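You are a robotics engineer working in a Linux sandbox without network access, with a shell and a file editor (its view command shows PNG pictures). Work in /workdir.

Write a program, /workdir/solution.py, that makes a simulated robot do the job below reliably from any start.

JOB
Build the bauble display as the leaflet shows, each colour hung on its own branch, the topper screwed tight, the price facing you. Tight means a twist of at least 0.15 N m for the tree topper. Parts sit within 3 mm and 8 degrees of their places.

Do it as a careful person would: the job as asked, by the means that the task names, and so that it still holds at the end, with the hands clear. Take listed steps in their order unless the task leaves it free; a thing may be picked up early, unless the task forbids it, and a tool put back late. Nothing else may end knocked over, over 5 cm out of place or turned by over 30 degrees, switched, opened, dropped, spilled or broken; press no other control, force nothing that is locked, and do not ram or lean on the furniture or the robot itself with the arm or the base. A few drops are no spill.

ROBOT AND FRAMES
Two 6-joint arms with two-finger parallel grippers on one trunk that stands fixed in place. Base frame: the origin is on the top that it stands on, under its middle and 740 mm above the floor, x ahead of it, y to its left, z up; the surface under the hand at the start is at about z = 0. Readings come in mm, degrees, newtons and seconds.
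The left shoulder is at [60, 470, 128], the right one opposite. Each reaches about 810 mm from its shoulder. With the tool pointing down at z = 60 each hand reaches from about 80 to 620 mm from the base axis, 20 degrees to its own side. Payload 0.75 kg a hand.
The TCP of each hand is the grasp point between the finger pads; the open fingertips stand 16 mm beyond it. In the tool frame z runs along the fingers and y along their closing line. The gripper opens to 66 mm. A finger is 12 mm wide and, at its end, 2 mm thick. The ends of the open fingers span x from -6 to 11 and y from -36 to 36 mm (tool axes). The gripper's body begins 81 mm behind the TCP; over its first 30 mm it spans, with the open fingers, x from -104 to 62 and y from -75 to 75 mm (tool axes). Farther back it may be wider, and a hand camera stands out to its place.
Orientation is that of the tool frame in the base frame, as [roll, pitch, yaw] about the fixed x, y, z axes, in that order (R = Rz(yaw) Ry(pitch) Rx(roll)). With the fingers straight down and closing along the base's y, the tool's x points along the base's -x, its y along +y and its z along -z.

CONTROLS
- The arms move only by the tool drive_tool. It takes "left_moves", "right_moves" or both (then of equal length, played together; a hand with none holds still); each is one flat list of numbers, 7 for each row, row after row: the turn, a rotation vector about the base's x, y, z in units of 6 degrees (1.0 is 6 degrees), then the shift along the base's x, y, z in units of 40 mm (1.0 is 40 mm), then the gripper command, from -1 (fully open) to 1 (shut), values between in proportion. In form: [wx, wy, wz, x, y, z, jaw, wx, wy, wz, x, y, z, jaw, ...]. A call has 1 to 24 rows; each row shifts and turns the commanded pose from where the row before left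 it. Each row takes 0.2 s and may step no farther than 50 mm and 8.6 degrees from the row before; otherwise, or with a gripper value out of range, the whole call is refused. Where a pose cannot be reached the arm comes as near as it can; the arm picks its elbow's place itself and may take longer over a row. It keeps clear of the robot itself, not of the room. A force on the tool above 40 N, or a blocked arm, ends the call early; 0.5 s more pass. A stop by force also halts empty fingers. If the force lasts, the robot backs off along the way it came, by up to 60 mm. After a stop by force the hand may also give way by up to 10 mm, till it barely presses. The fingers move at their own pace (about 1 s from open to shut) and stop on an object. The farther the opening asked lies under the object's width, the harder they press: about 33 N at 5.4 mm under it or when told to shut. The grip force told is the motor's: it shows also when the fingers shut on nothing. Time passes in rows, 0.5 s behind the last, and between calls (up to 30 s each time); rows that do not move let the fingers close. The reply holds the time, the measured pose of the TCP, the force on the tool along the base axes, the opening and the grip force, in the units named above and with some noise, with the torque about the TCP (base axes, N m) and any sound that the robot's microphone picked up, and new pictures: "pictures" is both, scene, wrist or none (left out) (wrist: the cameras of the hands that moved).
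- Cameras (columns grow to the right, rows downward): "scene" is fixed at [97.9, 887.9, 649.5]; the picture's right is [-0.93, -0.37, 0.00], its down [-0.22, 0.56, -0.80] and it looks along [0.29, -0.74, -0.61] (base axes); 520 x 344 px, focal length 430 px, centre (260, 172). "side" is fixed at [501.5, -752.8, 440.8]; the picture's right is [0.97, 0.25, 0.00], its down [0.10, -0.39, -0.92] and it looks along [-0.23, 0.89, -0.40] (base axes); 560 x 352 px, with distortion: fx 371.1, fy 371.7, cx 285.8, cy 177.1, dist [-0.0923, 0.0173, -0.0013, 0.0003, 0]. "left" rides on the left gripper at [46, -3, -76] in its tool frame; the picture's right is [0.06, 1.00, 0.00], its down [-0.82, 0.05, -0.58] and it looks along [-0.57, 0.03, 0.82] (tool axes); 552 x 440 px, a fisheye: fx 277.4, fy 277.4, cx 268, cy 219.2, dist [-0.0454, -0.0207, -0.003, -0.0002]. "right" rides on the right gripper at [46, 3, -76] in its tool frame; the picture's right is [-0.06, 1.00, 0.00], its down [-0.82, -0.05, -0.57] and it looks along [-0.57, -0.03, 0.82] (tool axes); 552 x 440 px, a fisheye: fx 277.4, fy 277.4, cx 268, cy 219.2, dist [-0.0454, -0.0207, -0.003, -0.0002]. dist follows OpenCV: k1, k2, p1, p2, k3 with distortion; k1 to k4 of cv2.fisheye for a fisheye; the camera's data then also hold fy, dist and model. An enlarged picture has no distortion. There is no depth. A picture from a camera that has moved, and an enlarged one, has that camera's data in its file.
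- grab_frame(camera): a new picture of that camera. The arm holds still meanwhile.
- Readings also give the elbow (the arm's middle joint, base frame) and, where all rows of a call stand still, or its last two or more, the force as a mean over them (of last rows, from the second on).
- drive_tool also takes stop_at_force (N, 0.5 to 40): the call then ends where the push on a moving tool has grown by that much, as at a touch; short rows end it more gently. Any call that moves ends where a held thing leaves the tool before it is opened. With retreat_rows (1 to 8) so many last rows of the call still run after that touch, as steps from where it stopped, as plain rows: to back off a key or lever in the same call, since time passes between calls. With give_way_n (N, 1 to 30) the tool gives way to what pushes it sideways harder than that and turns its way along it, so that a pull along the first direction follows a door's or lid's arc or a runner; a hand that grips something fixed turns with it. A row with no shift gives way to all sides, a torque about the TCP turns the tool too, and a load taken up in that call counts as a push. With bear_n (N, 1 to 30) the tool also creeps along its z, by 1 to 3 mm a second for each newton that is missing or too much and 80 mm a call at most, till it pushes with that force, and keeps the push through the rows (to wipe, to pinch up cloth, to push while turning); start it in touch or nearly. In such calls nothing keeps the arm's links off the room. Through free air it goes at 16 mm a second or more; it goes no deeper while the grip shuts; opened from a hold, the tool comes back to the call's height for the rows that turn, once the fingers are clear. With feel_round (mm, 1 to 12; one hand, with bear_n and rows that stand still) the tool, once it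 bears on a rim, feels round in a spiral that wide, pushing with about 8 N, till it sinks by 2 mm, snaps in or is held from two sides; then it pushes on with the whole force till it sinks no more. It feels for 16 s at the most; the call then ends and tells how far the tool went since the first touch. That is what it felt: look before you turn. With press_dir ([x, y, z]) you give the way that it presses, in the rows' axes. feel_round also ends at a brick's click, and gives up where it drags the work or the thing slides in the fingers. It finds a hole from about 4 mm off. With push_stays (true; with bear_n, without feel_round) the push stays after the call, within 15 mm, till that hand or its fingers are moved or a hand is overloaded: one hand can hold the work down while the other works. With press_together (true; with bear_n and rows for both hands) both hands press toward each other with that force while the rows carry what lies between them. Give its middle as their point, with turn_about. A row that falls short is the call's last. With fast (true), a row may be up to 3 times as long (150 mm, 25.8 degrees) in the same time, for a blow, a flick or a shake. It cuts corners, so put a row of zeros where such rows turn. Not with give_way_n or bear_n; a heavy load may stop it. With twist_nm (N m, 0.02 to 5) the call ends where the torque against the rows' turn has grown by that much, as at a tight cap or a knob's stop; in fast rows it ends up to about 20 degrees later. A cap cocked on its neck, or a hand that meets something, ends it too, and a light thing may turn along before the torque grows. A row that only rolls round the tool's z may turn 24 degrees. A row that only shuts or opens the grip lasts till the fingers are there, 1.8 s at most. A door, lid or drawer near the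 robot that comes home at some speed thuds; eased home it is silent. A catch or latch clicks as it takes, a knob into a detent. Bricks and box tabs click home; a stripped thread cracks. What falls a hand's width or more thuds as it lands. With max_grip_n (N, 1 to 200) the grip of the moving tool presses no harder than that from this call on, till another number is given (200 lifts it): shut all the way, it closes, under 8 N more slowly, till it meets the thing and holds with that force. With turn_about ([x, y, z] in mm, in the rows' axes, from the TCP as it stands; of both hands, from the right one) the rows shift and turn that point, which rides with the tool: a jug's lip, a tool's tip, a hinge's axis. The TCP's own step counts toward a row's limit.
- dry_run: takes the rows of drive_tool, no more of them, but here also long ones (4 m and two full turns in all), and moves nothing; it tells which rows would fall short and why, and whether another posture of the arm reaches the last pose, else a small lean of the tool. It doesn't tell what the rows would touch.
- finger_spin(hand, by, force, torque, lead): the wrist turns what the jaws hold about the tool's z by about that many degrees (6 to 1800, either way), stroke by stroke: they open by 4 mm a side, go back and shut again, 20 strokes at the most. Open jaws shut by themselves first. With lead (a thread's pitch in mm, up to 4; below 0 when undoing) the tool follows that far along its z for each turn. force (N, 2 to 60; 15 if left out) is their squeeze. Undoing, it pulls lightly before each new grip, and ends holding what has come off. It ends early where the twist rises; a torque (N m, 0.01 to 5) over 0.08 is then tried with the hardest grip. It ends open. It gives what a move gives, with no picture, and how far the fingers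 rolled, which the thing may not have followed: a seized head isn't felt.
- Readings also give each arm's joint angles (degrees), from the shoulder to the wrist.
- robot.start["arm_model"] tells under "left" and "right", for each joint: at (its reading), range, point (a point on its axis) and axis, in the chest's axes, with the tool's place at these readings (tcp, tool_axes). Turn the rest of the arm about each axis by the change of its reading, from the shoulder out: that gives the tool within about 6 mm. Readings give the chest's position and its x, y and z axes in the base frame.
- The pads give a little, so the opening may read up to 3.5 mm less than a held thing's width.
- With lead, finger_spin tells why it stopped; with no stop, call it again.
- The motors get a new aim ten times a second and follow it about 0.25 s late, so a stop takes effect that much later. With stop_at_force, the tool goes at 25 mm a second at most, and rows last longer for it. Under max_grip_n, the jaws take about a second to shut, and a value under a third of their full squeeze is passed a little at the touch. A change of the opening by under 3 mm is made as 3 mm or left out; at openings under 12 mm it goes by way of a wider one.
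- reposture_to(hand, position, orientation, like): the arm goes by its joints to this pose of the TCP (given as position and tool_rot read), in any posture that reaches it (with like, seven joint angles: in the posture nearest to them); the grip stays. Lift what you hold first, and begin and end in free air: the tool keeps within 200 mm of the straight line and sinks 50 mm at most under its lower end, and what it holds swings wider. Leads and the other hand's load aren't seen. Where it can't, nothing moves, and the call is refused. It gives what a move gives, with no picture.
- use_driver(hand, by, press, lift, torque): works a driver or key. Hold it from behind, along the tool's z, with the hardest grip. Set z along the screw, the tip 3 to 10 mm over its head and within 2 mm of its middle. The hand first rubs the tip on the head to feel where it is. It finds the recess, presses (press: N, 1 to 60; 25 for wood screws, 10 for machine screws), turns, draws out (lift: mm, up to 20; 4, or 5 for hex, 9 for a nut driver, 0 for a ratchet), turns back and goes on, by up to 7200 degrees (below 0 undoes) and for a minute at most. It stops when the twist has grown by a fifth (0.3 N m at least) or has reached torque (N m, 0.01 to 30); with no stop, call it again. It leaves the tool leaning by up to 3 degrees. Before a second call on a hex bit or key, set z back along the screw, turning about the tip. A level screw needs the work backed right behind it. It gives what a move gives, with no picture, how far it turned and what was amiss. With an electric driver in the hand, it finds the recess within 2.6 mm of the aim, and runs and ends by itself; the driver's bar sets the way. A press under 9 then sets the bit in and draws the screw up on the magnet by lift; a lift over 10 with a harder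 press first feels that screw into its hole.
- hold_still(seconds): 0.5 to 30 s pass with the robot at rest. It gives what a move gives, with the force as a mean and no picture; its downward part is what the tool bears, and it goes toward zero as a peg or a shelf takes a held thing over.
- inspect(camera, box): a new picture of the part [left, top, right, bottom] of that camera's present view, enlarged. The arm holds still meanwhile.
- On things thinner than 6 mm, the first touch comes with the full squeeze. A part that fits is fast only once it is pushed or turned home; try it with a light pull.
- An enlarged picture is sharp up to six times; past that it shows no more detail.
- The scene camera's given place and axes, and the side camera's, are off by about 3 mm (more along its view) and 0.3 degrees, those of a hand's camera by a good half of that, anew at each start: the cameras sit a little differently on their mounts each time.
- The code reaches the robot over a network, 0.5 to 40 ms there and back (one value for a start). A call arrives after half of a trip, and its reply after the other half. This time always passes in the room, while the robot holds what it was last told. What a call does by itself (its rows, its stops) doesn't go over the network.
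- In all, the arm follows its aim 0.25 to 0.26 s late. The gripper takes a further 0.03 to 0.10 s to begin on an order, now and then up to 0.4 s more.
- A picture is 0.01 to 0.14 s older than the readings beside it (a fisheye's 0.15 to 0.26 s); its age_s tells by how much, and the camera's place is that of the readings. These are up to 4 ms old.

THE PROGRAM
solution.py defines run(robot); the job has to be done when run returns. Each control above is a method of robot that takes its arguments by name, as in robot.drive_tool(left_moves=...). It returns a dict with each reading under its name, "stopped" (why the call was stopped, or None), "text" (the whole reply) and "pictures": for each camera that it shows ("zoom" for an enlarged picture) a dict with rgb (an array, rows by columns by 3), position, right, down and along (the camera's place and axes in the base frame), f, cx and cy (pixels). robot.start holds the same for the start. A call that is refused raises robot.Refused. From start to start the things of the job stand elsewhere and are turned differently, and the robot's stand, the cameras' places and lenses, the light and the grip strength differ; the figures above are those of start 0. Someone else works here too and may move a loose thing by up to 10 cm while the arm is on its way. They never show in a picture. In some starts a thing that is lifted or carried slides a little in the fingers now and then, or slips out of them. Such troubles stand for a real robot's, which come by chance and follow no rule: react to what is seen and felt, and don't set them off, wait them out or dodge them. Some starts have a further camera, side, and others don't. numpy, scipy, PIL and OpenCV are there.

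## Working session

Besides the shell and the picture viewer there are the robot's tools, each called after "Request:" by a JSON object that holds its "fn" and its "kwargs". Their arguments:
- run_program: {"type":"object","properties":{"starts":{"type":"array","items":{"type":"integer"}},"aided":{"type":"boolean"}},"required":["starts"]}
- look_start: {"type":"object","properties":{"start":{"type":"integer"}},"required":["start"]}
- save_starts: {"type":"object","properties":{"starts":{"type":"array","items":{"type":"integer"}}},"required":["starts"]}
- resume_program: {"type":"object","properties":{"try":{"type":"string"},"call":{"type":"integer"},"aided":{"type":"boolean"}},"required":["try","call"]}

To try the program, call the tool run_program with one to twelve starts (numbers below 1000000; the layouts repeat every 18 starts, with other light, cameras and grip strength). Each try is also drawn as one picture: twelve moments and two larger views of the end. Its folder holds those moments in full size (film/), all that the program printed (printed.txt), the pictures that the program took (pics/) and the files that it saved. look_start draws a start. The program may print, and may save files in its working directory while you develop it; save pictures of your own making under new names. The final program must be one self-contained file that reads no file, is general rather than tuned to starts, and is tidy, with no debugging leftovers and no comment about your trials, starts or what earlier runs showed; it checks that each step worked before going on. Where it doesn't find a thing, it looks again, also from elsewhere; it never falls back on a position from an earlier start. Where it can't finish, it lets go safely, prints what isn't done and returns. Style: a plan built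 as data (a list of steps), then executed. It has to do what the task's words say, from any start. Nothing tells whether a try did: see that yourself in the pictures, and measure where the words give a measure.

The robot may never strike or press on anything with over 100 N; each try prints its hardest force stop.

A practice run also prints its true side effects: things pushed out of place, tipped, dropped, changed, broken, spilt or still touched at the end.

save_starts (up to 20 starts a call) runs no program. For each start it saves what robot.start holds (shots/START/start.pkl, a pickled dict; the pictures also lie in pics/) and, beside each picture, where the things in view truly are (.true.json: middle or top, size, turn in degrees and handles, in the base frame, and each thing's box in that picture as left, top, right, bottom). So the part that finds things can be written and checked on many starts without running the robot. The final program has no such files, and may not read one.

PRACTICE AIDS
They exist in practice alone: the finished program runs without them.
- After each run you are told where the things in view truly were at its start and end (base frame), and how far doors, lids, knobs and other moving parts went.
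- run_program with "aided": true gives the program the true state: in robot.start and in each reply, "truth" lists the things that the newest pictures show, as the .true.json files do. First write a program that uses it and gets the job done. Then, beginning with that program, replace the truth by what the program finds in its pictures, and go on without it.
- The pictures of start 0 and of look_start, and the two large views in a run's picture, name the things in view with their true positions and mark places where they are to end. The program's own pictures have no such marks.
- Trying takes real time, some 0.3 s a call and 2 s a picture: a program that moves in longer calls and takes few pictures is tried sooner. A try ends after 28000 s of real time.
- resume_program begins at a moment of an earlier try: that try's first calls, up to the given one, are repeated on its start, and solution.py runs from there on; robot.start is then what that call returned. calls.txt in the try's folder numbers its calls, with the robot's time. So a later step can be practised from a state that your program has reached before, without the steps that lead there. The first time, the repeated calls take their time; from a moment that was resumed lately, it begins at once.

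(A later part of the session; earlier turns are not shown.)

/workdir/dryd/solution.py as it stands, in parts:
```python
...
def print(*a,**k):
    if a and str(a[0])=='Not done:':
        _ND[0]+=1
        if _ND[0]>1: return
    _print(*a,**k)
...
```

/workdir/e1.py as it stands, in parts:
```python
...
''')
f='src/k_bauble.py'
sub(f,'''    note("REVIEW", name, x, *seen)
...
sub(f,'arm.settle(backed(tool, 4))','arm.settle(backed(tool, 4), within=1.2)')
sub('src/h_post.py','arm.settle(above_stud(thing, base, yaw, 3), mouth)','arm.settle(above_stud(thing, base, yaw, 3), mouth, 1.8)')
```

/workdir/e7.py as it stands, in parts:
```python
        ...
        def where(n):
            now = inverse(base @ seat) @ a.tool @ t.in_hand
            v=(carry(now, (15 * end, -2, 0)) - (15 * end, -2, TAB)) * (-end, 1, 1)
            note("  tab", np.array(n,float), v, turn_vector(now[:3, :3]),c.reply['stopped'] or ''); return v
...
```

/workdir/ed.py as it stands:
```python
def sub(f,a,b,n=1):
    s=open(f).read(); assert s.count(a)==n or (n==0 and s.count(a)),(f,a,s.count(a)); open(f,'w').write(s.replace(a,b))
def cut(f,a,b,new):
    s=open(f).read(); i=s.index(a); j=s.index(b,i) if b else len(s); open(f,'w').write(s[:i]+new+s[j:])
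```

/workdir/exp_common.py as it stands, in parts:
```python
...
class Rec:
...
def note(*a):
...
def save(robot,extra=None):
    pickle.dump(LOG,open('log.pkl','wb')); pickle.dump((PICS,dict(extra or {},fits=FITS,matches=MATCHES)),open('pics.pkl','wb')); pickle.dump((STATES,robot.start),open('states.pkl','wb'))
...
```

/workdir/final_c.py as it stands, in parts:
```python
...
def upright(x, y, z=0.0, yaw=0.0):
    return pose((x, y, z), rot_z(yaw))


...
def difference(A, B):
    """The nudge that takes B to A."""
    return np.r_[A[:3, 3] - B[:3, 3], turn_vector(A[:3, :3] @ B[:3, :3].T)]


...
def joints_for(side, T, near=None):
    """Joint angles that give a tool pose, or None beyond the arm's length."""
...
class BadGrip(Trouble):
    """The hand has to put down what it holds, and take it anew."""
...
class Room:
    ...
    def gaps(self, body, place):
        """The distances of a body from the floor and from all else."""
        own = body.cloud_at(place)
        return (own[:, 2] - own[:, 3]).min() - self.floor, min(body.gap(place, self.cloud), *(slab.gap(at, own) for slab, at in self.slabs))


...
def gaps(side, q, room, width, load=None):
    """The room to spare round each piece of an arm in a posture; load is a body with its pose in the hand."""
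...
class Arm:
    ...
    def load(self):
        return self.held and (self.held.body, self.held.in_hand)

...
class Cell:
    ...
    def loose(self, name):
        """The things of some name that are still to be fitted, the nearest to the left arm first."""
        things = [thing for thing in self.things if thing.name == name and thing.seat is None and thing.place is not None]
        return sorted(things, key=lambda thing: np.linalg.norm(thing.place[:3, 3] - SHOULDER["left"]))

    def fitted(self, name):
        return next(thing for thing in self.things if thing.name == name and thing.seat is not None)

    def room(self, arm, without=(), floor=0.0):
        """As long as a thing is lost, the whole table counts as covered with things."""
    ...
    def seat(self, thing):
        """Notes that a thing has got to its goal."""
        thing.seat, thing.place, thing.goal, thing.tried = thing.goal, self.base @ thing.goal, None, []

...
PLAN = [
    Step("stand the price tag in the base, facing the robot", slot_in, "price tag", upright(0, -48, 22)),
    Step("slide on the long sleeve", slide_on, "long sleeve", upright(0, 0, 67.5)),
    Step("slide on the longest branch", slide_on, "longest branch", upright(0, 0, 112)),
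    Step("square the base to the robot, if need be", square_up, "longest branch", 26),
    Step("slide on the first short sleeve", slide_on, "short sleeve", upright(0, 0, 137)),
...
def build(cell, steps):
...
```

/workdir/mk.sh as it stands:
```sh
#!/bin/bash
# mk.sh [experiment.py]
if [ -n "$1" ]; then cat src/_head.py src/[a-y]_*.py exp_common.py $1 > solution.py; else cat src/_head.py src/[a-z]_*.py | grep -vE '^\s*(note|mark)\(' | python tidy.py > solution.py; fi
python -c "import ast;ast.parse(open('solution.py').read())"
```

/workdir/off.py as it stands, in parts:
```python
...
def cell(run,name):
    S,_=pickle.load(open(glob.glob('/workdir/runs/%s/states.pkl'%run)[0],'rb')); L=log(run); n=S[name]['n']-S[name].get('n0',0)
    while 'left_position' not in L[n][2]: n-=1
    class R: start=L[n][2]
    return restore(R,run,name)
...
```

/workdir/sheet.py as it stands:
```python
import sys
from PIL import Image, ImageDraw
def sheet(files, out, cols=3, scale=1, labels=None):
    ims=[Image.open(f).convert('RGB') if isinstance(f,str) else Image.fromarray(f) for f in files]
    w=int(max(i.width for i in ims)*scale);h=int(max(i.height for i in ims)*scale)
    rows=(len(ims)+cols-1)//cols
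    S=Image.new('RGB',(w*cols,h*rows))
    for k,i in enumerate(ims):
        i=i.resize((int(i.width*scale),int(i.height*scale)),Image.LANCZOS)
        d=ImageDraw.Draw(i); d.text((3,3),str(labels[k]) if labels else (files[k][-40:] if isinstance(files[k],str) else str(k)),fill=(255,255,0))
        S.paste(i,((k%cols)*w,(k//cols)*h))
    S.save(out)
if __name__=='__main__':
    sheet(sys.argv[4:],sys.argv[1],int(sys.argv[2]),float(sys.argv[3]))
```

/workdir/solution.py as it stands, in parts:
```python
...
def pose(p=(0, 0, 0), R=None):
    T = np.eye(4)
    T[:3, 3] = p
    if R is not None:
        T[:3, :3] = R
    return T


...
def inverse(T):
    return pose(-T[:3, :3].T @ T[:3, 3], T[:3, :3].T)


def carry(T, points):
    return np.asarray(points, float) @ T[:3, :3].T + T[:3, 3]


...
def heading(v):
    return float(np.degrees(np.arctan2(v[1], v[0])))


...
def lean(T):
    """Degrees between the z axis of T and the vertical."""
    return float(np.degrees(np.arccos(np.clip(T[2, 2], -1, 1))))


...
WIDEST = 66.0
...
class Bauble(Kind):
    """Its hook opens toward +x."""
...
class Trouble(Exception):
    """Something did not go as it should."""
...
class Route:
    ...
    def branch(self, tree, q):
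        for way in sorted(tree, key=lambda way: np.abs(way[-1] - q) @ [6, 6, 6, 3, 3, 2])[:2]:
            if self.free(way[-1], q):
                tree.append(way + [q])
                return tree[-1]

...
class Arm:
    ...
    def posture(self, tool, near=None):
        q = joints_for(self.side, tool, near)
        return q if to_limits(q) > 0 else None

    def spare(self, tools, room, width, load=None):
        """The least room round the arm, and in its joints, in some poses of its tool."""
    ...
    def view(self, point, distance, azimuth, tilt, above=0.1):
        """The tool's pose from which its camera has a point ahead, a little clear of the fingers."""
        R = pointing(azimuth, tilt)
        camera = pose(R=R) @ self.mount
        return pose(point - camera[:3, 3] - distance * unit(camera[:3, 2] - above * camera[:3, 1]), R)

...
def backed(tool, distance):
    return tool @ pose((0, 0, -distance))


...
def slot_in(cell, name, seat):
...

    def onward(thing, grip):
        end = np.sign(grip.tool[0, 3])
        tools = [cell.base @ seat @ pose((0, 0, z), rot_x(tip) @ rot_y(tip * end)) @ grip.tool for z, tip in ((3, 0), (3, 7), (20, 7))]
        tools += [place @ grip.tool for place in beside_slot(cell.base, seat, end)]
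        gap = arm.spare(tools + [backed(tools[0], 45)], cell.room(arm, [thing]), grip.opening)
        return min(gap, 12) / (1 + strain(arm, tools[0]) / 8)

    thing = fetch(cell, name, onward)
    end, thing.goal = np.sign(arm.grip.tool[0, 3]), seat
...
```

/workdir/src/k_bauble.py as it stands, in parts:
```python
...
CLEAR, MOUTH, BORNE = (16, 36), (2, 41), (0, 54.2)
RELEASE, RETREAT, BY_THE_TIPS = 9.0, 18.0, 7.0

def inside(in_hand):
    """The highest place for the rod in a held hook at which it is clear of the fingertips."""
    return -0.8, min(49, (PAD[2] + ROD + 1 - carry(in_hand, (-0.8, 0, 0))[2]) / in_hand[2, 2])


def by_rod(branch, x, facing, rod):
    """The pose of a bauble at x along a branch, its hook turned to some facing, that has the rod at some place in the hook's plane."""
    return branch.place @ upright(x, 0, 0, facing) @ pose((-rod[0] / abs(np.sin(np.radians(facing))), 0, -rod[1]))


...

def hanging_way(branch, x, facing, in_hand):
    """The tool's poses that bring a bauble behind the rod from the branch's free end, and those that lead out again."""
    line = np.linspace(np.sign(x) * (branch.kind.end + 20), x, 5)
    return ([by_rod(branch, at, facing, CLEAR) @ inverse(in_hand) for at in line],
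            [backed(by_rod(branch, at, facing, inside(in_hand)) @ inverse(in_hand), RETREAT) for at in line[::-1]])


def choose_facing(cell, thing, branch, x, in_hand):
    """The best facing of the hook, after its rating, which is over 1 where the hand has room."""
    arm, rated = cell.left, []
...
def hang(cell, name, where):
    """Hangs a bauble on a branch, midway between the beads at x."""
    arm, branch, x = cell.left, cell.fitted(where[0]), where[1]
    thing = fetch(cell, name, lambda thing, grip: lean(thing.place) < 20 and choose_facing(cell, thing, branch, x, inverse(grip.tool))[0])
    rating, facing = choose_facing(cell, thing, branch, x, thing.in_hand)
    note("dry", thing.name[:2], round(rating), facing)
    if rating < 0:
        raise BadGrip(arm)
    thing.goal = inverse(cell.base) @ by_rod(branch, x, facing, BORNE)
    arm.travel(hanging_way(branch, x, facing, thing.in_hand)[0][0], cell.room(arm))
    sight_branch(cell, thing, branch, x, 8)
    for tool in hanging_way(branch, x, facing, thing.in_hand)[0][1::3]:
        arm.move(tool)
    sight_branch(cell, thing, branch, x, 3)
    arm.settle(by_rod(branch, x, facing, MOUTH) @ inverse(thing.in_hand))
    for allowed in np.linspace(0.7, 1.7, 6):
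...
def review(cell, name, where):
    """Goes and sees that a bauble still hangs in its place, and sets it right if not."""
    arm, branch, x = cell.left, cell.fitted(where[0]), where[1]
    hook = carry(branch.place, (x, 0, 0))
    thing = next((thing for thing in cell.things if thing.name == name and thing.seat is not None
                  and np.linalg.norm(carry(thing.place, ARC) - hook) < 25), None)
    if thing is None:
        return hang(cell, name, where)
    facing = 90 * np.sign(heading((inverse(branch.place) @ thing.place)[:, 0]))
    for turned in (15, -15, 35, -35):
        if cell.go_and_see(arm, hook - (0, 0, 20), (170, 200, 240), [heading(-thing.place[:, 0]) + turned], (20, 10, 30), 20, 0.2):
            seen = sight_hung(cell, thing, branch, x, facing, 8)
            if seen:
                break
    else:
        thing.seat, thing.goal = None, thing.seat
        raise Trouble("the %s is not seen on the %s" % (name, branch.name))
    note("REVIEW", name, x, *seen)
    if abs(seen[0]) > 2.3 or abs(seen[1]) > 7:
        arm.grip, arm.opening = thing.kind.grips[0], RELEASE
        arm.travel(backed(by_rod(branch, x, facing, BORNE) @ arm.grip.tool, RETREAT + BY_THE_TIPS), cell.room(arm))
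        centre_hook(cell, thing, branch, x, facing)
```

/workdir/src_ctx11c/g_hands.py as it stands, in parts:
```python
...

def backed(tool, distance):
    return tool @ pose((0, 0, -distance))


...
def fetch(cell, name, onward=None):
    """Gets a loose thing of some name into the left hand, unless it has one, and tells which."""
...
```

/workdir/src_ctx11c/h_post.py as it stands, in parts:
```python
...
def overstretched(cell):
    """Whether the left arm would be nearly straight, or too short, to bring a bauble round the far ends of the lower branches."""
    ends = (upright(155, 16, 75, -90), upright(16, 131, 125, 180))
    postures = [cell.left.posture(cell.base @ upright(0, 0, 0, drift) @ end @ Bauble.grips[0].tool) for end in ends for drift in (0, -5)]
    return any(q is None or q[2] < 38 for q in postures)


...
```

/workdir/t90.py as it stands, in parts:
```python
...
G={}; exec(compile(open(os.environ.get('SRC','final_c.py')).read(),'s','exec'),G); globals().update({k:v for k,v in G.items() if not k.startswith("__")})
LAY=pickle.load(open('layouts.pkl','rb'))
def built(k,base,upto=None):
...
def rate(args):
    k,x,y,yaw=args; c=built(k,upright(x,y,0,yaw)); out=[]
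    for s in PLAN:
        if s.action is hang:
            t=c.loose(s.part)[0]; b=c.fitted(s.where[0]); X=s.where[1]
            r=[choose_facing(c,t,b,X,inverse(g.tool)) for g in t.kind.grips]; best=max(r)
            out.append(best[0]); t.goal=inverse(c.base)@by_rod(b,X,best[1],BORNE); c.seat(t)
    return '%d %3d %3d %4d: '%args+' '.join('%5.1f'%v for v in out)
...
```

```bash
cd /workdir && cp -r src src_ctx12a && cat ed.py && python - <<'E'
from ed import sub
sub('src/k_bauble.py','''    """The tool's poses that bring a bauble behind the rod from the branch's free end, and those that lead out again."""
    line = np.linspace(np.sign(x) * (branch.kind.end + 20), x, 5)
    return ([by_rod(branch, at, facing, CLEAR) @ inverse(in_hand) for at in line],
            [backed(by_rod(branch, at, facing, inside(in_hand)) @ inverse(in_hand), RETREAT) for at in line[::-1]])
''','''    """The tool's poses that bring a bauble behind the rod from the branch's free end, and those that lead out again.

    Toward that end the hand points a little outward, which spares the arm some reach.
    """
    line = np.linspace((np.sign(x) * (branch.kind.end + 20), facing + OUTWARD * np.sign(x * facing)), (x, facing), 5)
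    return ([by_rod(branch, *at, CLEAR) @ inverse(in_hand) for at in line],
            [backed(by_rod(branch, *at, inside(in_hand)) @ inverse(in_hand), RETREAT) for at in line[::-1]])
''')
sub('src/k_bauble.py','RELEASE, RETREAT, BY_THE_TIPS = 9.0, 18.0, 7.0','RELEASE, RETREAT, BY_THE_TIPS, OUTWARD = 9.0, 18.0, 7.0, 13.0')
E
./mk.sh && cp solution.py cand.py && cat > t92.py <<'E'
from t90 import *
def f(k):
    b=LAY[k][0]; y0=heading(b[:,0]); out=[]
    for d in (-25,-20,-15,-10,-5,0):
        r=rate((k,*b[:2,3],y0+d)); v=np.array(r.split(':')[1].split(),float); out.append('%4.1f/%4.1f(%d)'%(v[:2].min(),v[2:].min(),2+v[2:].argmin()))
    return '%2d %4d '%(k,y0)+' '.join(out)
if __name__=='__main__':
    from multiprocessing import Pool
    for r in Pool(2).imap(f,list(map(int,sys.argv[1:])) or range(18)): print(r,flush=True)
E
export OMP_NUM_THREADS=1 OPENBLAS_NUM_THREADS=1; time SRC=cand.py python t92.py
```

```text
def sub(f,a,b,n=1):
    s=open(f).read(); assert s.count(a)==n or (n==0 and s.count(a)),(f,a,s.count(a)); open(f,'w').write(s.replace(a,b))
def cut(f,a,b,new):
    s=open(f).read(); i=s.index(a); j=s.index(b,i) if b else len(s); open(f,'w').write(s[:i]+new+s[j:])
 0  -82  3.3/ 6.7(7)  3.3/ 6.6(7)  3.2/ 6.6(7)  3.2/ 6.6(7)  3.2/ 6.5(7)  3.2/ 6.5(7)
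 1  -95  3.3/ 6.9(7)  3.3/ 6.8(7)  3.3/ 6.7(7)  3.3/ 6.6(7)  3.2/ 6.6(7)  3.2/ 6.6(7)
 2 -107  3.3/ 2.7(4)  3.3/ 6.6(3)  3.3/ 6.0(3)  3.3/ 6.5(3)  3.3/ 6.9(7)  3.3/ 6.8(7)
 3 -105  3.3/ 2.8(4)  3.3/ 6.2(3)  3.3/ 6.2(3)  3.3/ 6.9(3)  3.3/ 6.8(7)  3.3/ 6.7(7)
 4  -90  3.3/ 4.4(4)  3.3/ 5.3(4)  3.3/ 6.7(7)  3.3/ 6.7(7)  3.2/ 6.6(7)  3.2/ 6.6(7)
 5  -85  3.3/ 6.8(7)  3.3/ 6.7(7)  3.3/ 6.6(7)  3.2/ 6.6(7)  3.2/ 6.5(7)  3.2/ 6.5(7)
 6  -81  3.3/ 6.7(7)  3.3/ 6.7(7)  3.2/ 6.6(7)  3.2/ 6.6(7)  3.2/ 6.5(7)  3.2/ 6.5(7)
 7  -83  3.3/ 6.7(7)  3.2/ 6.6(7)  3.2/ 6.6(7)  3.2/ 6.5(7)  3.2/ 6.5(7)  3.2/ 6.5(7)
 8  -78  3.3/ 6.7(7)  3.3/ 6.6(7)  3.2/ 6.6(7)  3.2/ 6.5(7)  3.2/ 6.5(7)  3.2/ 6.5(7)
 9  -94  3.3/ 6.9(3)  3.3/ 6.8(7)  3.3/ 6.7(7)  3.3/ 6.6(7)  3.2/ 6.6(7)  3.2/ 6.6(7)
10  -84  3.3/ 6.7(7)  3.3/ 6.7(7)  3.2/ 6.6(7)  3.2/ 6.6(7)  3.2/ 6.5(7)  3.2/ 6.5(7)
11 -104  3.3/ 6.4(3)  3.3/ 6.1(3)  3.3/ 6.7(3)  3.3/ 6.8(7)  3.3/ 6.7(7)  3.3/ 6.6(7)
12  -90  3.3/ 6.9(7)  3.3/ 6.8(7)  3.3/ 6.7(7)  3.3/ 6.6(7)  3.2/ 6.6(7)  3.2/ 6.6(7)
13  -72  3.2/ 6.6(7)  3.2/ 6.6(7)  3.2/ 6.5(7)  3.2/ 6.5(7)  3.2/ 6.5(7)  3.1/ 6.5(7)
14  -90  3.3/ 6.8(7)  3.3/ 6.7(7)  3.3/ 6.6(7)  3.2/ 6.6(7)  3.2/ 6.6(7)  3.2/ 6.5(7)
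15  -90  3.3/ 6.8(7)  3.3/ 6.7(7)  3.3/ 6.6(7)  3.2/ 6.6(7)  3.2/ 6.6(7)  3.2/ 6.5(7)
16 -128  3.3/ 6.7(2)  3.3/ 6.1(2)  3.3/ 6.4(2)  3.3/ 6.1(2)  3.3/ 6.1(3)  3.3/ 6.5(3)
17  -93  3.3/ 6.7(3)  3.3/ 6.8(7)  3.3/ 6.7(7)  3.3/ 6.7(7)  3.2/ 6.6(7)  3.2/ 6.6(7)
real	2m29.007s
user	4m52.681s
sys	0m0.467s
```

```bash
cd /workdir && cat > t93.py <<'E'
from t90 import *
k=int(sys.argv[1]); b=LAY[k][0]; c=built(k,upright(*b[:2,3],0,heading(b[:,0])+float(sys.argv[2]))); np.set_printoptions(precision=1,suppress=True,linewidth=200)
for s in PLAN:
    if s.action is hang:
        t=c.loose(s.part)[0]; br=c.fitted(s.where[0]); X=s.where[1]; ih=inverse(t.kind.grips[0].tool); r,f=choose_facing(c,t,br,X,ih); room=c.room(c.left,[t]); o=[]
        for G['OUTWARD'] in (0,13):
            i,u=hanging_way(br,X,f,ih)
            g=np.array([gaps('left',joints_for('left',T),room,2,(t.body,ih)) for T in i]); h=np.array([gaps('left',joints_for('left',T),room,9) for T in u])
            o+=[g.min(1),g.min(0).argmin(),h.min(1).min().round(1),joints_for('left',i[0])[2].round()]
        print(X,f,*o); t.goal=inverse(c.base)@by_rod(br,X,f,BORNE); c.seat(t)
E
SRC=cand.py python t93.py 0 -5; grep -n "^HOOK" -A3 src/d_models.py; grep -n "^ROD\|BEAD *=\|BEAD," src/d_models.py | head -3
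```

```text
65 -86 [10.4  5.8  5.5  4.8  3.5] 3 2.0 61.0 [1.7 4.1 5.6 2.3 3.5] 3 2.0 71.0
-65 -94 [10.4  5.8  5.5  5.   3.4] 3 2.0 134.0 [1.7 4.1 5.6 2.3 3.4] 3 2.0 130.0
122 -86 [10.4  8.6  5.3  6.1  8. ] 8 15.9 61.0 [1.7 3.2 5.7 5.8 8. ] 3 14.5 71.0
-122 -94 [10.4  8.6  5.3  6.1  8. ] 8 15.9 134.0 [1.7 3.2 5.7 5.8 8. ] 3 14.5 130.0
98 86 [10.4  8.6  5.3  6.1  6.6] 8 15.9 70.0 [1.7 3.2 5.7 5.8 6.6] 3 14.5 78.0
-98 94 [10.4  8.6  5.3  6.1  6.6] 8 15.9 123.0 [1.7 3.2 5.7 5.8 6.6] 3 14.5 120.0
74 -86 [10.4  8.6  5.3  6.1  6.4] 8 15.9 62.0 [10.9  8.4  4.2  3.8  6.4] 3 14.5 71.0
-74 -94 [10.4  8.6  5.3  6.1  6.3] 8 15.9 113.0 [10.9  8.4  4.2  3.7  6.3] 3 14.5 109.0
50 90 [10.2  9.2  5.5  5.8  8. ] 8 16.5 67.0 [11.2 11.1  6.   5.6  8. ] 8 13.6 74.0
-50 90 [10.2  9.2  5.5  5.8  8. ] 8 16.5 100.0 [11.2 11.1  6.   5.6  8. ] 8 13.6 96.0
121:HOOK = np.array([(x, 0, z) for x, z in [(0, 26), (0, 32.5), (-7.5, 40.5), (-7.5, 51), (-5.3, 56.3), (0, 58.5),
122-                                        (5.3, 56.3), (7.5, 51), (7.5, 49.3)]])
123-WIRE = along_edges(np.vstack([(0, 0, 20), HOOK[:-1]]), HOOK, 3.0)[0]
124-
30:ROD, BEAD = 3.5, 6.0
97:        shapes += [ball(bead, BEAD, "bead") for bead in beads] + [Face(rectangle(4.15, 4.15, z), (0, 0, z / 7)) for z in (7, -7)]
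```

```bash
cd /workdir && for r in 053_start6352 049_start4408 053_start5258 049_start3423 053_start5917; do echo == $r; grep -A4 " turned " runs/$r/notes.txt | cut -c1-130; python - <<E
import pickle,numpy as np
S=pickle.load(open('runs/$r/states.pkl','rb'))[0]
print([(k,S[k]['base'][:2,3].round().tolist(),round(np.degrees(np.arctan2(S[k]['base'][1,0],S[k]['base'][0,0])))) for k in ('ready','s3','s4','s11','s12')])
E
done; grep -E "stroke| gap " runs/053_start6352/notes.txt | tail -8 | cut -c1-140;  grep -E "stroke| gap " runs/049_start3863/notes.txt | tail -8 | cut -c1-140
```

```text
== 053_start6352
256 turned [-5.6 -4.2 0.2 -0.8 -0.8 26.9] 23.5
259 base in sup 0.72/68 [362.5 141.0] -109.6
264 view base pic50 sup 0.87/260 [-5.4 -5.9 0.3 -0.1 -0.0 -1.8]
264 == mark s4
270 match short sleeve pic51 sup 0.81/234 [-0.6 2.5 -0.1 0.3 -0.1 -0.7]
[('ready', [369.0, 150.0], -127), ('s3', [369.0, 150.0], -127), ('s4', [364.0, 144.0], -109), ('s11', [363.0, 145.0], -109), ('s12', [353.0, 147.0], -125)]
== 049_start4408
244 turned [-6.0 -4.3 0.5 -0.4 -0.3 26.9] 23.9
247 base in sup 0.75/72 [367.7 151.2] -109.1
252 view base pic49 sup 0.84/268 [-6.7 -5.4 0.2 -0.1 -0.0 -2.0]
252 == mark s4
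258 match short sleeve pic50 sup 0.72/232 [-0.7 2.3 -0.9 0.2 -0.1 9.4]
[('ready', [374.0, 154.0], -126), ('s3', [374.0, 154.0], -126), ('s4', [367.0, 149.0], -108), ('s11', [368.0, 148.0], -108), ('s12', [367.0, 149.0], -108)]
== 053_start5258
233 turned [-5.8 -5.6 -0.2 -0.1 0.1 20.6] 23.2
236 base in sup 0.82/78 [387.1 158.2] -94.0
241 view base pic48 sup 0.85/272 [-5.8 -7.2 -0.1 -0.1 0.0 -1.5]
241 == mark s4
247 match short sleeve pic49 sup 0.71/232 [-0.3 1.3 0.2 0.1 0.0 -1.0]
[('ready', [395.0, 161.0], -107), ('s3', [395.0, 161.0], -107), ('s4', [389.0, 154.0], -93), ('s11', [390.0, 154.0], -93), ('s12', [390.0, 156.0], -100)]
== 049_start3423
241 turned [-10.4 -6.7 0.8 -0.0 -0.1 16.5] 23.5
244 base in sup 0.88/72 [384.1 152.6] -95.4
249 view base pic49 sup 0.79/289 [-10.5 -8.8 0.0 -0.0 0.0 -3.1]
249 == mark s4
255 match short sleeve pic50 sup 0.77/228 [2.2 3.5 -0.1 0.1 -0.3 2.0]
[('ready', [404.0, 161.0], -104), ('s3', [404.0, 161.0], -104), ('s4', [393.0, 153.0], -94), ('s11', [393.0, 152.0], -93), ('s12', [393.0, 153.0], -97)]
== 053_start5917
298 turned [4.7 0.7 1.4 -0.6 0.0 -17.3] 23.5
301 base in sup 0.83/78 [411.8 141.1] -83.0
305 view base pic68 sup 0.83/252 [4.4 0.6 0.4 -0.0 -0.0 2.9]
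305 == mark s4
309 match short sleeve pic69 sup 0.82/242 [-1.2 2.0 0.5 0.1 0.1 0.9]
[('ready', [409.0, 138.0], -72), ('s3', [409.0, 138.0], -72), ('s4', [413.0, 139.0], -83), ('s11', [413.0, 138.0], -82), ('s12', [415.0, 140.0], -85)]
800 stroke [0.2 0.3 0.0 0.7 0.1 -0.1] [0.1 0.5 -0.7 -0.5 0.1 0.5] 30.2
804 gap 0.7 [-0.2 -0.0 0.0 0.0 0.0 -0.1]
813 stroke [0.0 -0.2 -0.1 0.9 0.2 -0.3] [-1.9 -1.0 0.4 -0.5 0.3 0.3] 30.2
817 gap 0.4 [-2.4 -0.7 0.0 0.0 0.0 -1.8]
826 stroke [-0.2 0.6 0.4 -0.1 0.0 0.3] [-3.7 -1.6 -0.1 -0.7 0.3 -0.3] 30.2
830 gap 0.0 [-3.8 -1.7 0.0 0.0 0.0 -4.6]
836 stroke [1.4 2.3 4.0] [-3.2 2.4 1.4 -0.7 -0.2 0.8] 30.2
840 gap 1.0 [-4.3 3.7 0.0 0.0 0.0 -7.5]
783 stroke [-0.2 1.0 0.3 0.3 -0.2 0.2] [-0.1 0.8 0.8 -1.0 0.0 0.4] 30.6
787 gap -1.2 [-0.5 -0.1 0.0 0.0 0.0 -0.4]
796 stroke [0.0 0.9 0.2 0.9 0.5 0.4] [0.3 0.6 -1.5 -0.6 -0.1 0.5] 29.9
800 gap 0.1 [0.0 -0.2 0.0 0.0 0.0 -0.1]
809 stroke [-0.2 0.7 -0.1 0.5 0.2 1.0] [-0.6 -0.3 -0.4 -0.7 0.0 0.5] 30.4
813 gap -1.6 [-0.8 -0.4 0.0 0.0 0.0 -3.5]
820 stroke [1.0 2.5 2.8 4.5] [2.9 2.4 0.3 -0.8 0.4 1.8] 29.6
824 gap 0.2 [3.3 2.3 0.0 0.0 0.0 -9.1]
```

```bash
cd /workdir && cp src_ctx12a/k_bauble.py src/k_bauble.py && python - <<'E'
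from ed import sub
f='src/k_bauble.py'
sub(f,'''def hanging_way(branch, x, facing, in_hand):
    """The tool's poses that bring a bauble behind the rod from the branch's free end, and those that lead out again."""
    line = np.linspace(np.sign(x) * (branch.kind.end + 20), x, 5)
    return ([by_rod(branch, at, facing, CLEAR) @ inverse(in_hand) for at in line],
            [backed(by_rod(branch, at, facing, inside(in_hand)) @ inverse(in_hand), RETREAT) for at in line[::-1]])
''','''def hanging_way(arm, branch, x, facing, in_hand):
    """The tool's poses that bring a bauble behind the rod from the branch's free end, and those that lead out again.

    Where that end is far off, the hand points a little outward there, which spares the arm some reach.
    """
    end, facings = np.sign(x) * (branch.kind.end + 20), facing + np.sign(x * facing) * np.arange(0, 13, 2)
    outer = next((way for way in facings if not stretched(arm, by_rod(branch, end, way, CLEAR) @ inverse(in_hand))), facings[-1])
    line = np.linspace((end, outer), (x, facing), 5)
    return ([by_rod(branch, *at, CLEAR) @ inverse(in_hand) for at in line],
            [backed(by_rod(branch, *at, inside(in_hand)) @ inverse(in_hand), RETREAT) for at in line[::-1]])
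''')
sub(f,'hanging_way(branch,','hanging_way(arm, branch,',4)
sub(f,'''    thing = fetch(cell, name, lambda''','''    if all(choose_facing(cell, arm.held or cell.loose(name)[0], branch, x, inverse(grip.tool))[0] <= 1 for grip in Bauble.grips):
        raise Trouble("the left hand cannot get at the " + branch.name)
    thing = fetch(cell, name, lambda''')
f='src/h_post.py'
sub(f,'''    """Whether the left arm would be nearly straight, or too short, to bring a bauble round the far ends of the lower branches."""
    ends = (upright(155, 16, 75, -90), upright(16, 131, 125, 180))
    postures = [cell.left.posture(cell.base @ upright(0, 0, 0, drift) @ end @ Bauble.grips[0].tool) for end in ends for drift in (0, -5)]
    return any(q is None or q[2] < 38 for q in postures)
''','''    """Whether the left arm would have to stretch to bring a bauble round the far ends of the lower branches."""
    ends = [end @ Bauble.grips[0].tool for end in (upright(155, 16, 75, -90), upright(16, 131, 125, 180))]
    return any(stretched(cell.left, cell.base @ upright(0, 0, 0, drift) @ end) for end in ends for drift in (0, -5))
''')
sub('src/g_hands.py','''def backed(tool, distance):''','''def stretched(arm, tool):
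    """Whether the arm would be nearly straight, or too short, for a pose."""
    q = joints_for(arm.side, tool)
    return q is None or q[2] < 38


def backed(tool, distance):''')
E
./mk.sh && python lint.py && cp solution.py cand.py; export OMP_NUM_THREADS=1 OPENBLAS_NUM_THREADS=1; time SRC=cand.py python t92.py 2 3 4 7 12 13 15 16; grep -n "end=\|\.end" src/*.py | head
```

```text
unused def run
unused in hides {'eye', 'margin'}
unused in cloud {'spacing'}
attrs never read set()
undefined set()
lines 2336 longest 140 over 140: 0
 2 -107  3.5/ 3.6(4)  3.5/ 6.8(4)  3.5/ 6.8(8)  3.5/ 7.1(8)  3.5/ 7.4(4)  3.5/ 8.7(6)
 3 -105  3.5/ 3.7(4)  3.5/ 7.0(8)  3.5/ 6.9(8)  3.5/ 7.1(8)  3.5/ 8.2(4)  3.5/ 8.7(6)
 4  -90  3.5/ 1.9(4)  3.5/ 6.5(4)  3.5/ 6.3(4)  3.5/ 7.2(4)  3.5/ 7.9(4)  3.5/ 8.6(6)
 7  -83  3.5/ 8.7(6)  3.5/ 8.6(6)  3.5/ 8.6(6)  3.4/ 8.6(6)  3.2/ 8.6(6)  2.9/ 7.4(6)
12  -90  3.5/ 7.0(4)  3.5/ 7.2(4)  3.5/ 7.4(4)  3.5/ 8.2(4)  3.5/ 8.6(6)  3.4/ 8.6(6)
13  -72  3.5/ 8.6(6)  3.5/ 8.6(6)  3.4/ 8.6(6)  3.1/ 8.6(6)  2.9/ 7.2(6)  2.8/ 6.8(6)
15  -90  3.5/ 6.9(8)  3.5/ 7.3(8)  3.5/ 7.4(4)  3.5/ 8.7(6)  3.4/ 8.6(6)  2.9/ 7.8(6)
16 -128  3.5/ 7.1(8)  3.5/ 7.1(4)  3.5/ 6.8(8)  3.5/ 6.6(4)  3.5/ 6.5(4)  3.5/ 6.7(8)
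src/d_models.py:95:        self.end = beads[:, 0].max()
src/d_models.py:96:        shapes = [block((-12, -12, -7), (12, 12, 7), "green")] + [Rod((12 * s, 0, 0), (self.end * s, 0, 0), ROD, "green") for s in (1, -1)]
src/e_arm.py:67:        self.ends, self.dice = [(end, room_at(end) - 1.5) for end in (start, goal)], np.random.default_rng(0)
src/e_arm.py:71:                  for end, spare in self.ends for far in [sweep(self.side, end, q)]]
src/k_bauble.py:32:    end, facings = np.sign(x) * (branch.kind.end + 20), facing + np.sign(x * facing) * np.arange(0, 13, 2)
real	1m8.104s
user	2m9.867s
sys	0m0.323s
```

```bash
cd /workdir && python - <<'E'
from ed import sub,cut
f='src/k_bauble.py'
cut(f,'    if all(choose_facing(cell, arm.held','    rating, facing = choose_facing','''
    def onward(thing, grip):
        return choose_facing(cell, thing, branch, x, inverse(grip.tool))[0]

    if not (arm.held or any(onward(thing, grip) > 1 for thing in cell.loose(name) for grip in Bauble.grips)):
        raise Trouble("the left hand cannot get at the " + branch.name)
    thing = fetch(cell, name, lambda thing, grip: lean(thing.place) < 20 and onward(thing, grip))
''')
E
./mk.sh && python lint.py | tail -2 && cp solution.py cand.py; cat > t94.py <<'E'
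from t90 import *
def f(k):
    b=LAY[k][0]; y0=heading(b[:,0]); res=[]
    for d in (-20,-12,-5,0):
        c=built(k,upright(*b[:2,3],0,y0+d)); hung=[]; arm=c.left; out=[]
        for s in PLAN:
            if s.action is hang:
                t=c.loose(s.part)[0]; br=c.fitted(s.where[0]); X=s.where[1]; r,fa=choose_facing(c,t,br,X,inverse(t.kind.grips[0].tool))
                t.goal=inverse(c.base)@by_rod(br,X,fa,BORNE); c.seat(t); hung.append((t,br,X))
        room=c.room(arm)
        for t,br,X in hung:
            hook=carry(br.place,(X,0,0))
            out.append(sum(any(arm.spare([arm.view(hook-(0,0,20),D,heading(-t.place[:,0])+tu,ti,0.2)],room,WIDEST)>20 for D in (170,200,240) for ti in (20,10,30)) for tu in (15,-15,35,-35)))
        res.append(''.join(map(str,out)))
    return '%2d %4d '%(k,y0)+' '.join(res)
if __name__=='__main__':
    from multiprocessing import Pool
    for r in Pool(2).imap(f,list(map(int,sys.argv[1:])) or range(18)): print(r,flush=True)
E
export OMP_NUM_THREADS=1 OPENBLAS_NUM_THREADS=1; time SRC=cand.py python t94.py
```

```text
undefined set()
lines 2340 longest 140 over 140: 0
 0  -82 2233234433 2233234434 2223333434 2223333444
 1  -95 2233144423 2233244433 2233244434 2223243434
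 2 -107 2233134422 2233234423 2233134423 2233134423
 3 -105 2233144422 2233244423 2233144423 2233244423
 4  -90 2233144423 2233244423 2223143423 2223243434
 5  -85 2233234423 2233234434 2223233434 2223333434
 6  -81 2233244423 2233244434 2223243434 2223343434
 7  -83 2233234423 2223233434 2223333434 1213332344
 8  -78 2233244433 2223243434 2223343434 2223343444
 9  -94 2233144423 2233244433 2233244434 2233344434
10  -84 2233244433 2233244434 2233344434 2223343444
11 -104 2233144423 2233244423 2233244433 2233244433
12  -90 2233234423 2233134423 2223233423 2223233434
13  -72 2223243434 2223243434 1213342344 1213342344
14  -90 2233144423 2233244433 2223243434 2223343434
15  -90 2233244423 2223143423 2223243424 1223243434
16 -128 2233234423 2233134422 2233134422 2233134422
17  -93 2233134423 2233134423 2233234433 2223233434
real	0m29.324s
user	0m56.782s
sys	0m0.345s
```

```bash
cd /workdir && python - <<'E'
from ed import sub
sub('src/k_bauble.py','for turned in (15, -15, 35, -35):','for turned in (15, -15, 35, -35, 50, -50):')
E
cat > nosq.py <<'E'
def run(robot):
    robot=Rec(robot)
    try: build(Cell(robot),[s._replace(where=0) if s.action is square_up else s for s in PLAN])
    except Exception: print(traceback.format_exc()[-700:])
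    finally: save(robot)
E
python - <<'E'
from ed import sub
sub('/workdir/src/k_bauble.py','''    if rating < 0:
        raise BadGrip(arm)''','''    note("outward", difference(*hanging_way(arm, branch, x, facing, thing.in_hand)[0][::4])[5])
    if rating < 0:
        raise BadGrip(arm)''')
E
./mk.sh nosq.py
```

```text
(no output)
```

Request:
{"fn": "run_program", "kwargs": {"starts": [8206,8311,8408,8530]}}

```text
start 8206: the program ran to its end; ended at 1847 s after 1322 calls; force stops 0; side effects: none; picture: runs/055_start8206/film.png
truly, at the start (base frame, mm): marble base middle [375.0, 151.0, 141.0], turned -128.0 degrees; long sleeve middle [446.0, -4.0, 38.0], turned -103.0 degrees; longest branch middle [383.0, -237.0, 7.0], turned -7.0 degrees; hooked bauble middle [228.0, 487.0, 47.0], turned -97.0 degrees; hooked bauble middle [280.0, 420.0, 47.0], turned -97.0 degrees; hooked bauble middle [272.0, 360.0, 47.0], turned -97.0 degrees; hooked bauble middle [407.0, 464.0, 47.0], turned -97.0 degrees; short sleeve middle [224.0, 257.0, 18.0], turned -110.0 degrees; long branch middle [372.0, -169.0, 7.0], turned -5.0 degrees; hooked bauble middle [213.0, 368.0, 47.0], turned -97.0 degrees; hooked bauble middle [347.0, 472.0, 47.0], turned -97.0 degrees; short sleeve middle [360.0, 276.0, 18.0], turned -94.0 degrees; short branch middle [345.0, -109.0, 7.0], turned 1.0 degrees; hooked bauble middle [288.0, 479.0, 47.0], turned -97.0 degrees; hooked bauble middle [332.0, 353.0, 47.0], turned -97.0 degrees; short sleeve middle [216.0, 139.0, 18.0], turned -65.0 degrees
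truly, at the end (base frame, mm): marble base middle [370.0, 152.0, 141.0], turned -145.0 degrees; long sleeve middle [369.0, 152.0, 68.0], turned 122.0 degrees; longest branch middle [369.0, 152.0, 112.0], turned 36.0 degrees; hooked bauble middle [317.0, 114.0, 78.0], turned -50.0 degrees; hooked bauble middle [423.0, 190.0, 78.0], turned -58.0 degrees; hooked bauble middle [270.0, 80.0, 78.0], turned -54.0 degrees; hooked bauble middle [468.0, 223.0, 78.0], turned -54.0 degrees; short sleeve middle [370.0, 152.0, 137.0], turned 107.0 degrees; long branch middle [369.0, 152.0, 162.0], turned 125.0 degrees; hooked bauble middle [425.0, 71.0, 128.0], turned 38.0 degrees; hooked bauble middle [314.0, 233.0, 128.0], turned 34.0 degrees; short sleeve middle [369.0, 152.0, 237.0], turned -48.0 degrees; short branch middle [369.0, 152.0, 212.0], turned 33.0 degrees; hooked bauble middle [432.0, 192.0, 178.0], turned -57.0 degrees; hooked bauble middle [308.0, 112.0, 178.0], turned -56.0 degrees; short sleeve middle [369.0, 152.0, 187.0], turned -100.0 degrees

start 8311: the program ran to its end; ended at 1828 s after 1292 calls; force stops 0; side effects: none; picture: runs/055_start8311/film.png
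truly, at the start (base frame, mm): marble base middle [406.0, 141.0, 141.0], turned -72.0 degrees; long sleeve middle [428.0, 24.0, 38.0], turned -89.0 degrees; longest branch middle [305.0, -213.0, 7.0], turned 5.0 degrees; hooked bauble middle [309.0, 472.0, 47.0], turned -93.0 degrees; hooked bauble middle [365.0, 409.0, 47.0], turned -93.0 degrees; hooked bauble middle [362.0, 349.0, 47.0], turned -93.0 degrees; hooked bauble middle [489.0, 461.0, 47.0], turned -93.0 degrees; short sleeve middle [176.0, 220.0, 18.0], turned -85.0 degrees; long branch middle [381.0, -150.0, 7.0], turned 3.0 degrees; hooked bauble middle [302.0, 353.0, 47.0], turned -93.0 degrees; hooked bauble middle [429.0, 465.0, 47.0], turned -93.0 degrees; short sleeve middle [286.0, 179.0, 18.0], turned -94.0 degrees; short branch middle [343.0, -99.0, 7.0], turned -1.0 degrees; hooked bauble middle [369.0, 469.0, 47.0], turned -93.0 degrees; hooked bauble middle [422.0, 345.0, 47.0], turned -93.0 degrees; short sleeve middle [344.0, 280.0, 18.0], turned -126.0 degrees
truly, at the end (base frame, mm): marble base middle [408.0, 142.0, 141.0], turned -74.0 degrees; long sleeve middle [407.0, 142.0, 68.0], turned -152.0 degrees; longest branch middle [408.0, 142.0, 112.0], turned 106.0 degrees; hooked bauble middle [390.0, 206.0, 78.0], turned 16.0 degrees; hooked bauble middle [425.0, 79.0, 78.0], turned 16.0 degrees; hooked bauble middle [375.0, 260.0, 78.0], turned 16.0 degrees; hooked bauble middle [441.0, 24.0, 78.0], turned 16.0 degrees; short sleeve middle [408.0, 143.0, 137.0], turned 36.0 degrees; long branch middle [408.0, 142.0, 162.0], turned -164.0 degrees; hooked bauble middle [314.0, 116.0, 128.0], turned -74.0 degrees; hooked bauble middle [502.0, 168.0, 128.0], turned -74.0 degrees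; short sleeve middle [408.0, 142.0, 237.0], turned -132.0 degrees; short branch middle [408.0, 142.0, 212.0], turned -76.0 degrees; hooked bauble middle [425.0, 71.0, 178.0], turned 18.0 degrees; hooked bauble middle [390.0, 214.0, 178.0], turned 14.0 degrees; short sleeve middle [408.0, 142.0, 187.0], turned 161.0 degrees
see that a red bauble still hangs on the longest branch, 122 mm from the post: the red bauble is not seen on the longest branch

start 8408: the program ran to its end; ended at 1783 s after 1266 calls; force stops 0; side effects: none; picture: runs/055_start8408/film.png
truly, at the start (base frame, mm): marble base middle [393.0, 161.0, 141.0], turned -107.0 degrees; long sleeve middle [467.0, -25.0, 38.0], turned -104.0 degrees; longest branch middle [420.0, -227.0, 7.0], turned 10.0 degrees; hooked bauble middle [292.0, 482.0, 47.0], turned -88.0 degrees; hooked bauble middle [354.0, 424.0, 47.0], turned -88.0 degrees; hooked bauble middle [357.0, 364.0, 47.0], turned -88.0 degrees; hooked bauble middle [472.0, 489.0, 47.0], turned -88.0 degrees; short sleeve middle [185.0, 187.0, 18.0], turned -74.0 degrees; long branch middle [341.0, -160.0, 7.0], turned 0.0 degrees; hooked bauble middle [297.0, 362.0, 47.0], turned -88.0 degrees; hooked bauble middle [412.0, 486.0, 47.0], turned -88.0 degrees; short sleeve middle [261.0, 171.0, 18.0], turned -120.0 degrees; short branch middle [440.0, -108.0, 7.0], turned -2.0 degrees; hooked bauble middle [352.0, 484.0, 47.0], turned -88.0 degrees; hooked bauble middle [416.0, 367.0, 47.0], turned -88.0 degrees; short sleeve middle [267.0, 274.0, 18.0], turned -111.0 degrees
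truly, at the end (base frame, mm): marble base middle [393.0, 162.0, 141.0], turned -108.0 degrees; long sleeve middle [393.0, 162.0, 68.0], turned 177.0 degrees; longest branch middle [393.0, 162.0, 112.0], turned 72.0 degrees; hooked bauble middle [413.0, 223.0, 78.0], turned -23.0 degrees; hooked bauble middle [374.0, 100.0, 78.0], turned -18.0 degrees; hooked bauble middle [431.0, 277.0, 78.0], turned -18.0 degrees; hooked bauble middle [355.0, 46.0, 78.0], turned -18.0 degrees; short sleeve middle [393.0, 161.0, 187.0], turned -135.0 degrees; long branch middle [393.0, 162.0, 162.0], turned 161.0 degrees; hooked bauble middle [300.0, 193.0, 128.0], turned -109.0 degrees; hooked bauble middle [486.0, 130.0, 128.0], turned -108.0 degrees; short sleeve middle [393.0, 161.0, 237.0], turned 126.0 degrees; short branch middle [393.0, 162.0, 212.0], turned 69.0 degrees; hooked bauble middle [419.0, 231.0, 178.0], turned -21.0 degrees; hooked bauble middle [367.0, 92.0, 178.0], turned -21.0 degrees; short sleeve middle [393.0, 161.0, 137.0], turned 156.0 degrees

start 8530: the program ran to its end; ended at 1817 s after 1298 calls; force stops 0; side effects: none; picture: runs/055_start8530/film.png
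truly, at the start (base frame, mm): marble base middle [375.0, 151.0, 141.0], turned -128.0 degrees; long sleeve middle [446.0, -4.0, 38.0], turned -103.0 degrees; longest branch middle [383.0, -237.0, 7.0], turned -7.0 degrees; hooked bauble middle [228.0, 487.0, 47.0], turned -97.0 degrees; hooked bauble middle [280.0, 420.0, 47.0], turned -97.0 degrees; hooked bauble middle [272.0, 360.0, 47.0], turned -97.0 degrees; hooked bauble middle [407.0, 464.0, 47.0], turned -97.0 degrees; short sleeve middle [224.0, 257.0, 18.0], turned -110.0 degrees; long branch middle [372.0, -169.0, 7.0], turned -5.0 degrees; hooked bauble middle [213.0, 368.0, 47.0], turned -97.0 degrees; hooked bauble middle [347.0, 472.0, 47.0], turned -97.0 degrees; short sleeve middle [360.0, 276.0, 18.0], turned -94.0 degrees; short branch middle [345.0, -109.0, 7.0], turned 1.0 degrees; hooked bauble middle [288.0, 479.0, 47.0], turned -97.0 degrees; hooked bauble middle [332.0, 353.0, 47.0], turned -97.0 degrees; short sleeve middle [216.0, 139.0, 18.0], turned -65.0 degrees
truly, at the end (base frame, mm): marble base middle [371.0, 158.0, 141.0], turned -138.0 degrees; long sleeve middle [371.0, 158.0, 68.0], turned 140.0 degrees; longest branch middle [371.0, 158.0, 112.0], turned 43.0 degrees; hooked bauble middle [323.0, 114.0, 78.0], turned -43.0 degrees; hooked bauble middle [419.0, 202.0, 78.0], turned -47.0 degrees; hooked bauble middle [281.0, 75.0, 78.0], turned -47.0 degrees; hooked bauble middle [461.0, 241.0, 78.0], turned -47.0 degrees; short sleeve middle [371.0, 158.0, 137.0], turned 161.0 degrees; long branch middle [371.0, 158.0, 162.0], turned 128.0 degrees; hooked bauble middle [431.0, 81.0, 128.0], turned 39.0 degrees; hooked bauble middle [310.0, 235.0, 128.0], turned 38.0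 degrees; short sleeve middle [371.0, 158.0, 237.0], turned -41.0 degrees; short branch middle [371.0, 158.0, 212.0], turned 40.0 degrees; hooked bauble middle [427.0, 205.0, 178.0], turned -50.0 degrees; hooked bauble middle [315.0, 110.0, 178.0], turned -45.0 degrees; short sleeve middle [371.0, 158.0, 187.0], turned -158.0 degrees
```

```bash
cd /workdir && for r in runs/055_*; do echo $r $(grep outward $r/notes.txt | cut -d' ' -f3); done; grep -n -B14 -A12 "TROUBLE" runs/055_start8311/notes.txt | cut -c1-150; cat ov2.py | head -30
```

```text
runs/055_start8206 0.0 0.0 0.0 0.0 -12.0 0.0 0.0 0.0 0.0 -10.0
runs/055_start8311 0.0 -12.0 0.0 -6.0 0.0 0.0 -4.0 0.0 0.0 0.0
runs/055_start8408 0.0 0.0 0.0 0.0 0.0 0.0 0.0 0.0 0.0 10.0
runs/055_start8530 0.0 0.0 0.0 0.0 -12.0 0.0 0.0 0.0 0.0 -12.0
446-1241 match red bauble pic205 sup 0.80/276 [-0.7 0.4 0.4 -0.4 0.8 0.4]
447-1241 hung 0.7 [0.2 -0.9 0.4] 90.0
448-1241 REVIEW red bauble 65 0.7 0.4
449-1241 == mark s23
450-1245 match longest branch pic206 sup 0.87/318 [0.1 0.4 0.3 0.1 0.1 0.3]
451-1245 match red bauble pic206 sup 0.76/238 [-0.1 -0.9 0.3 -0.5 0.6 -0.8]
452-1245 hung -0.6 [0.3 -0.7 -0.8] 90.0
453-1245 REVIEW red bauble -65 -0.6 -0.8
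454-1245 == mark s24
455-1251 match longest branch pic207 sup 0.95/193 [-0.1 -0.4 -0.5 -0.1 -0.2 -0.3]
456-1251 match red bauble pic207 sup 0.78/273 [-0.1 -0.3 0.2 -0.2 0.5 0.3]
457-1251 hung -0.2 [0.0 -0.5 0.3] 90.0
458-1251 REVIEW red bauble 122 -0.2 0.3
459-1251 == mark s25
460:1251 TROUBLE the red bauble is not seen on the longest branch 
461-1254 base in sup 0.52/64 [414.4 143.5] -76.4
462-1257 view base pic209 sup 0.83/114 [-0.4 0.3 0.2 0.0 0.0 -0.0]
463-1263 match red bauble pic210 sup 0.83/225 [1.9 -0.6 -0.9 -0.7 2.9 -1.1]
464-1263 MISS [1.9 -0.6 -0.9 -0.7 2.9 -1.1]
465-1263 == mark s26
466-1268 match long branch pic211 sup 0.93/191 [0.9 -0.6 -0.1 0.0 -0.5 0.0]
467-1268 match gold bauble pic211 sup 0.71/241 [-1.0 0.4 0.5 0.5 1.1 -0.5]
468-1268 hung -0.1 [0.9 -0.8 -0.5] -90.0
469-1268 REVIEW gold bauble 98 -0.1 -0.5
470-1268 == mark s27
471-1274 match long branch pic212 sup 0.94/193 [0.7 -1.8 -1.3 -0.0 0.2 0.2]
472-1274 match gold bauble pic212 sup 0.77/241 [-1.0 0.5 0.5 0.8 0.9 -0.6]
# ov2.py RUN:idx,idx RUN:idx ...
from dev import *
import cv2
from sheet import sheet
ims=[]; names=[]
for a in sys.argv[1:]:
    run,idx=a.split(':'); P,X=pickle.load(open(f'/workdir/runs/{run}/pics.pkl','rb'))
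    for i in map(int,idx.split(',')):
        im=np.clip(raw(P[i][0])['rgb']/P[i][1]*1.25,0,255).astype(np.uint8).copy()
        if not os.environ.get('RAW'):
          for k,uv,found in X['fits']:
            if k==i:
                for (u,v),f in zip(uv,found): cv2.circle(im,(int(u*16),int(v*16)),14,(0,255,255) if f else (255,0,255),-1,cv2.LINE_AA,4)
        ims.append(im); names.append(run.split('start')[1]+':%d'%i)
n=len(ims); sheet(ims,'v/a.png',min(n,3 if n<=6 else 4),float(os.environ.get('S',0.75 if n<=6 else 0.6)),names)
```

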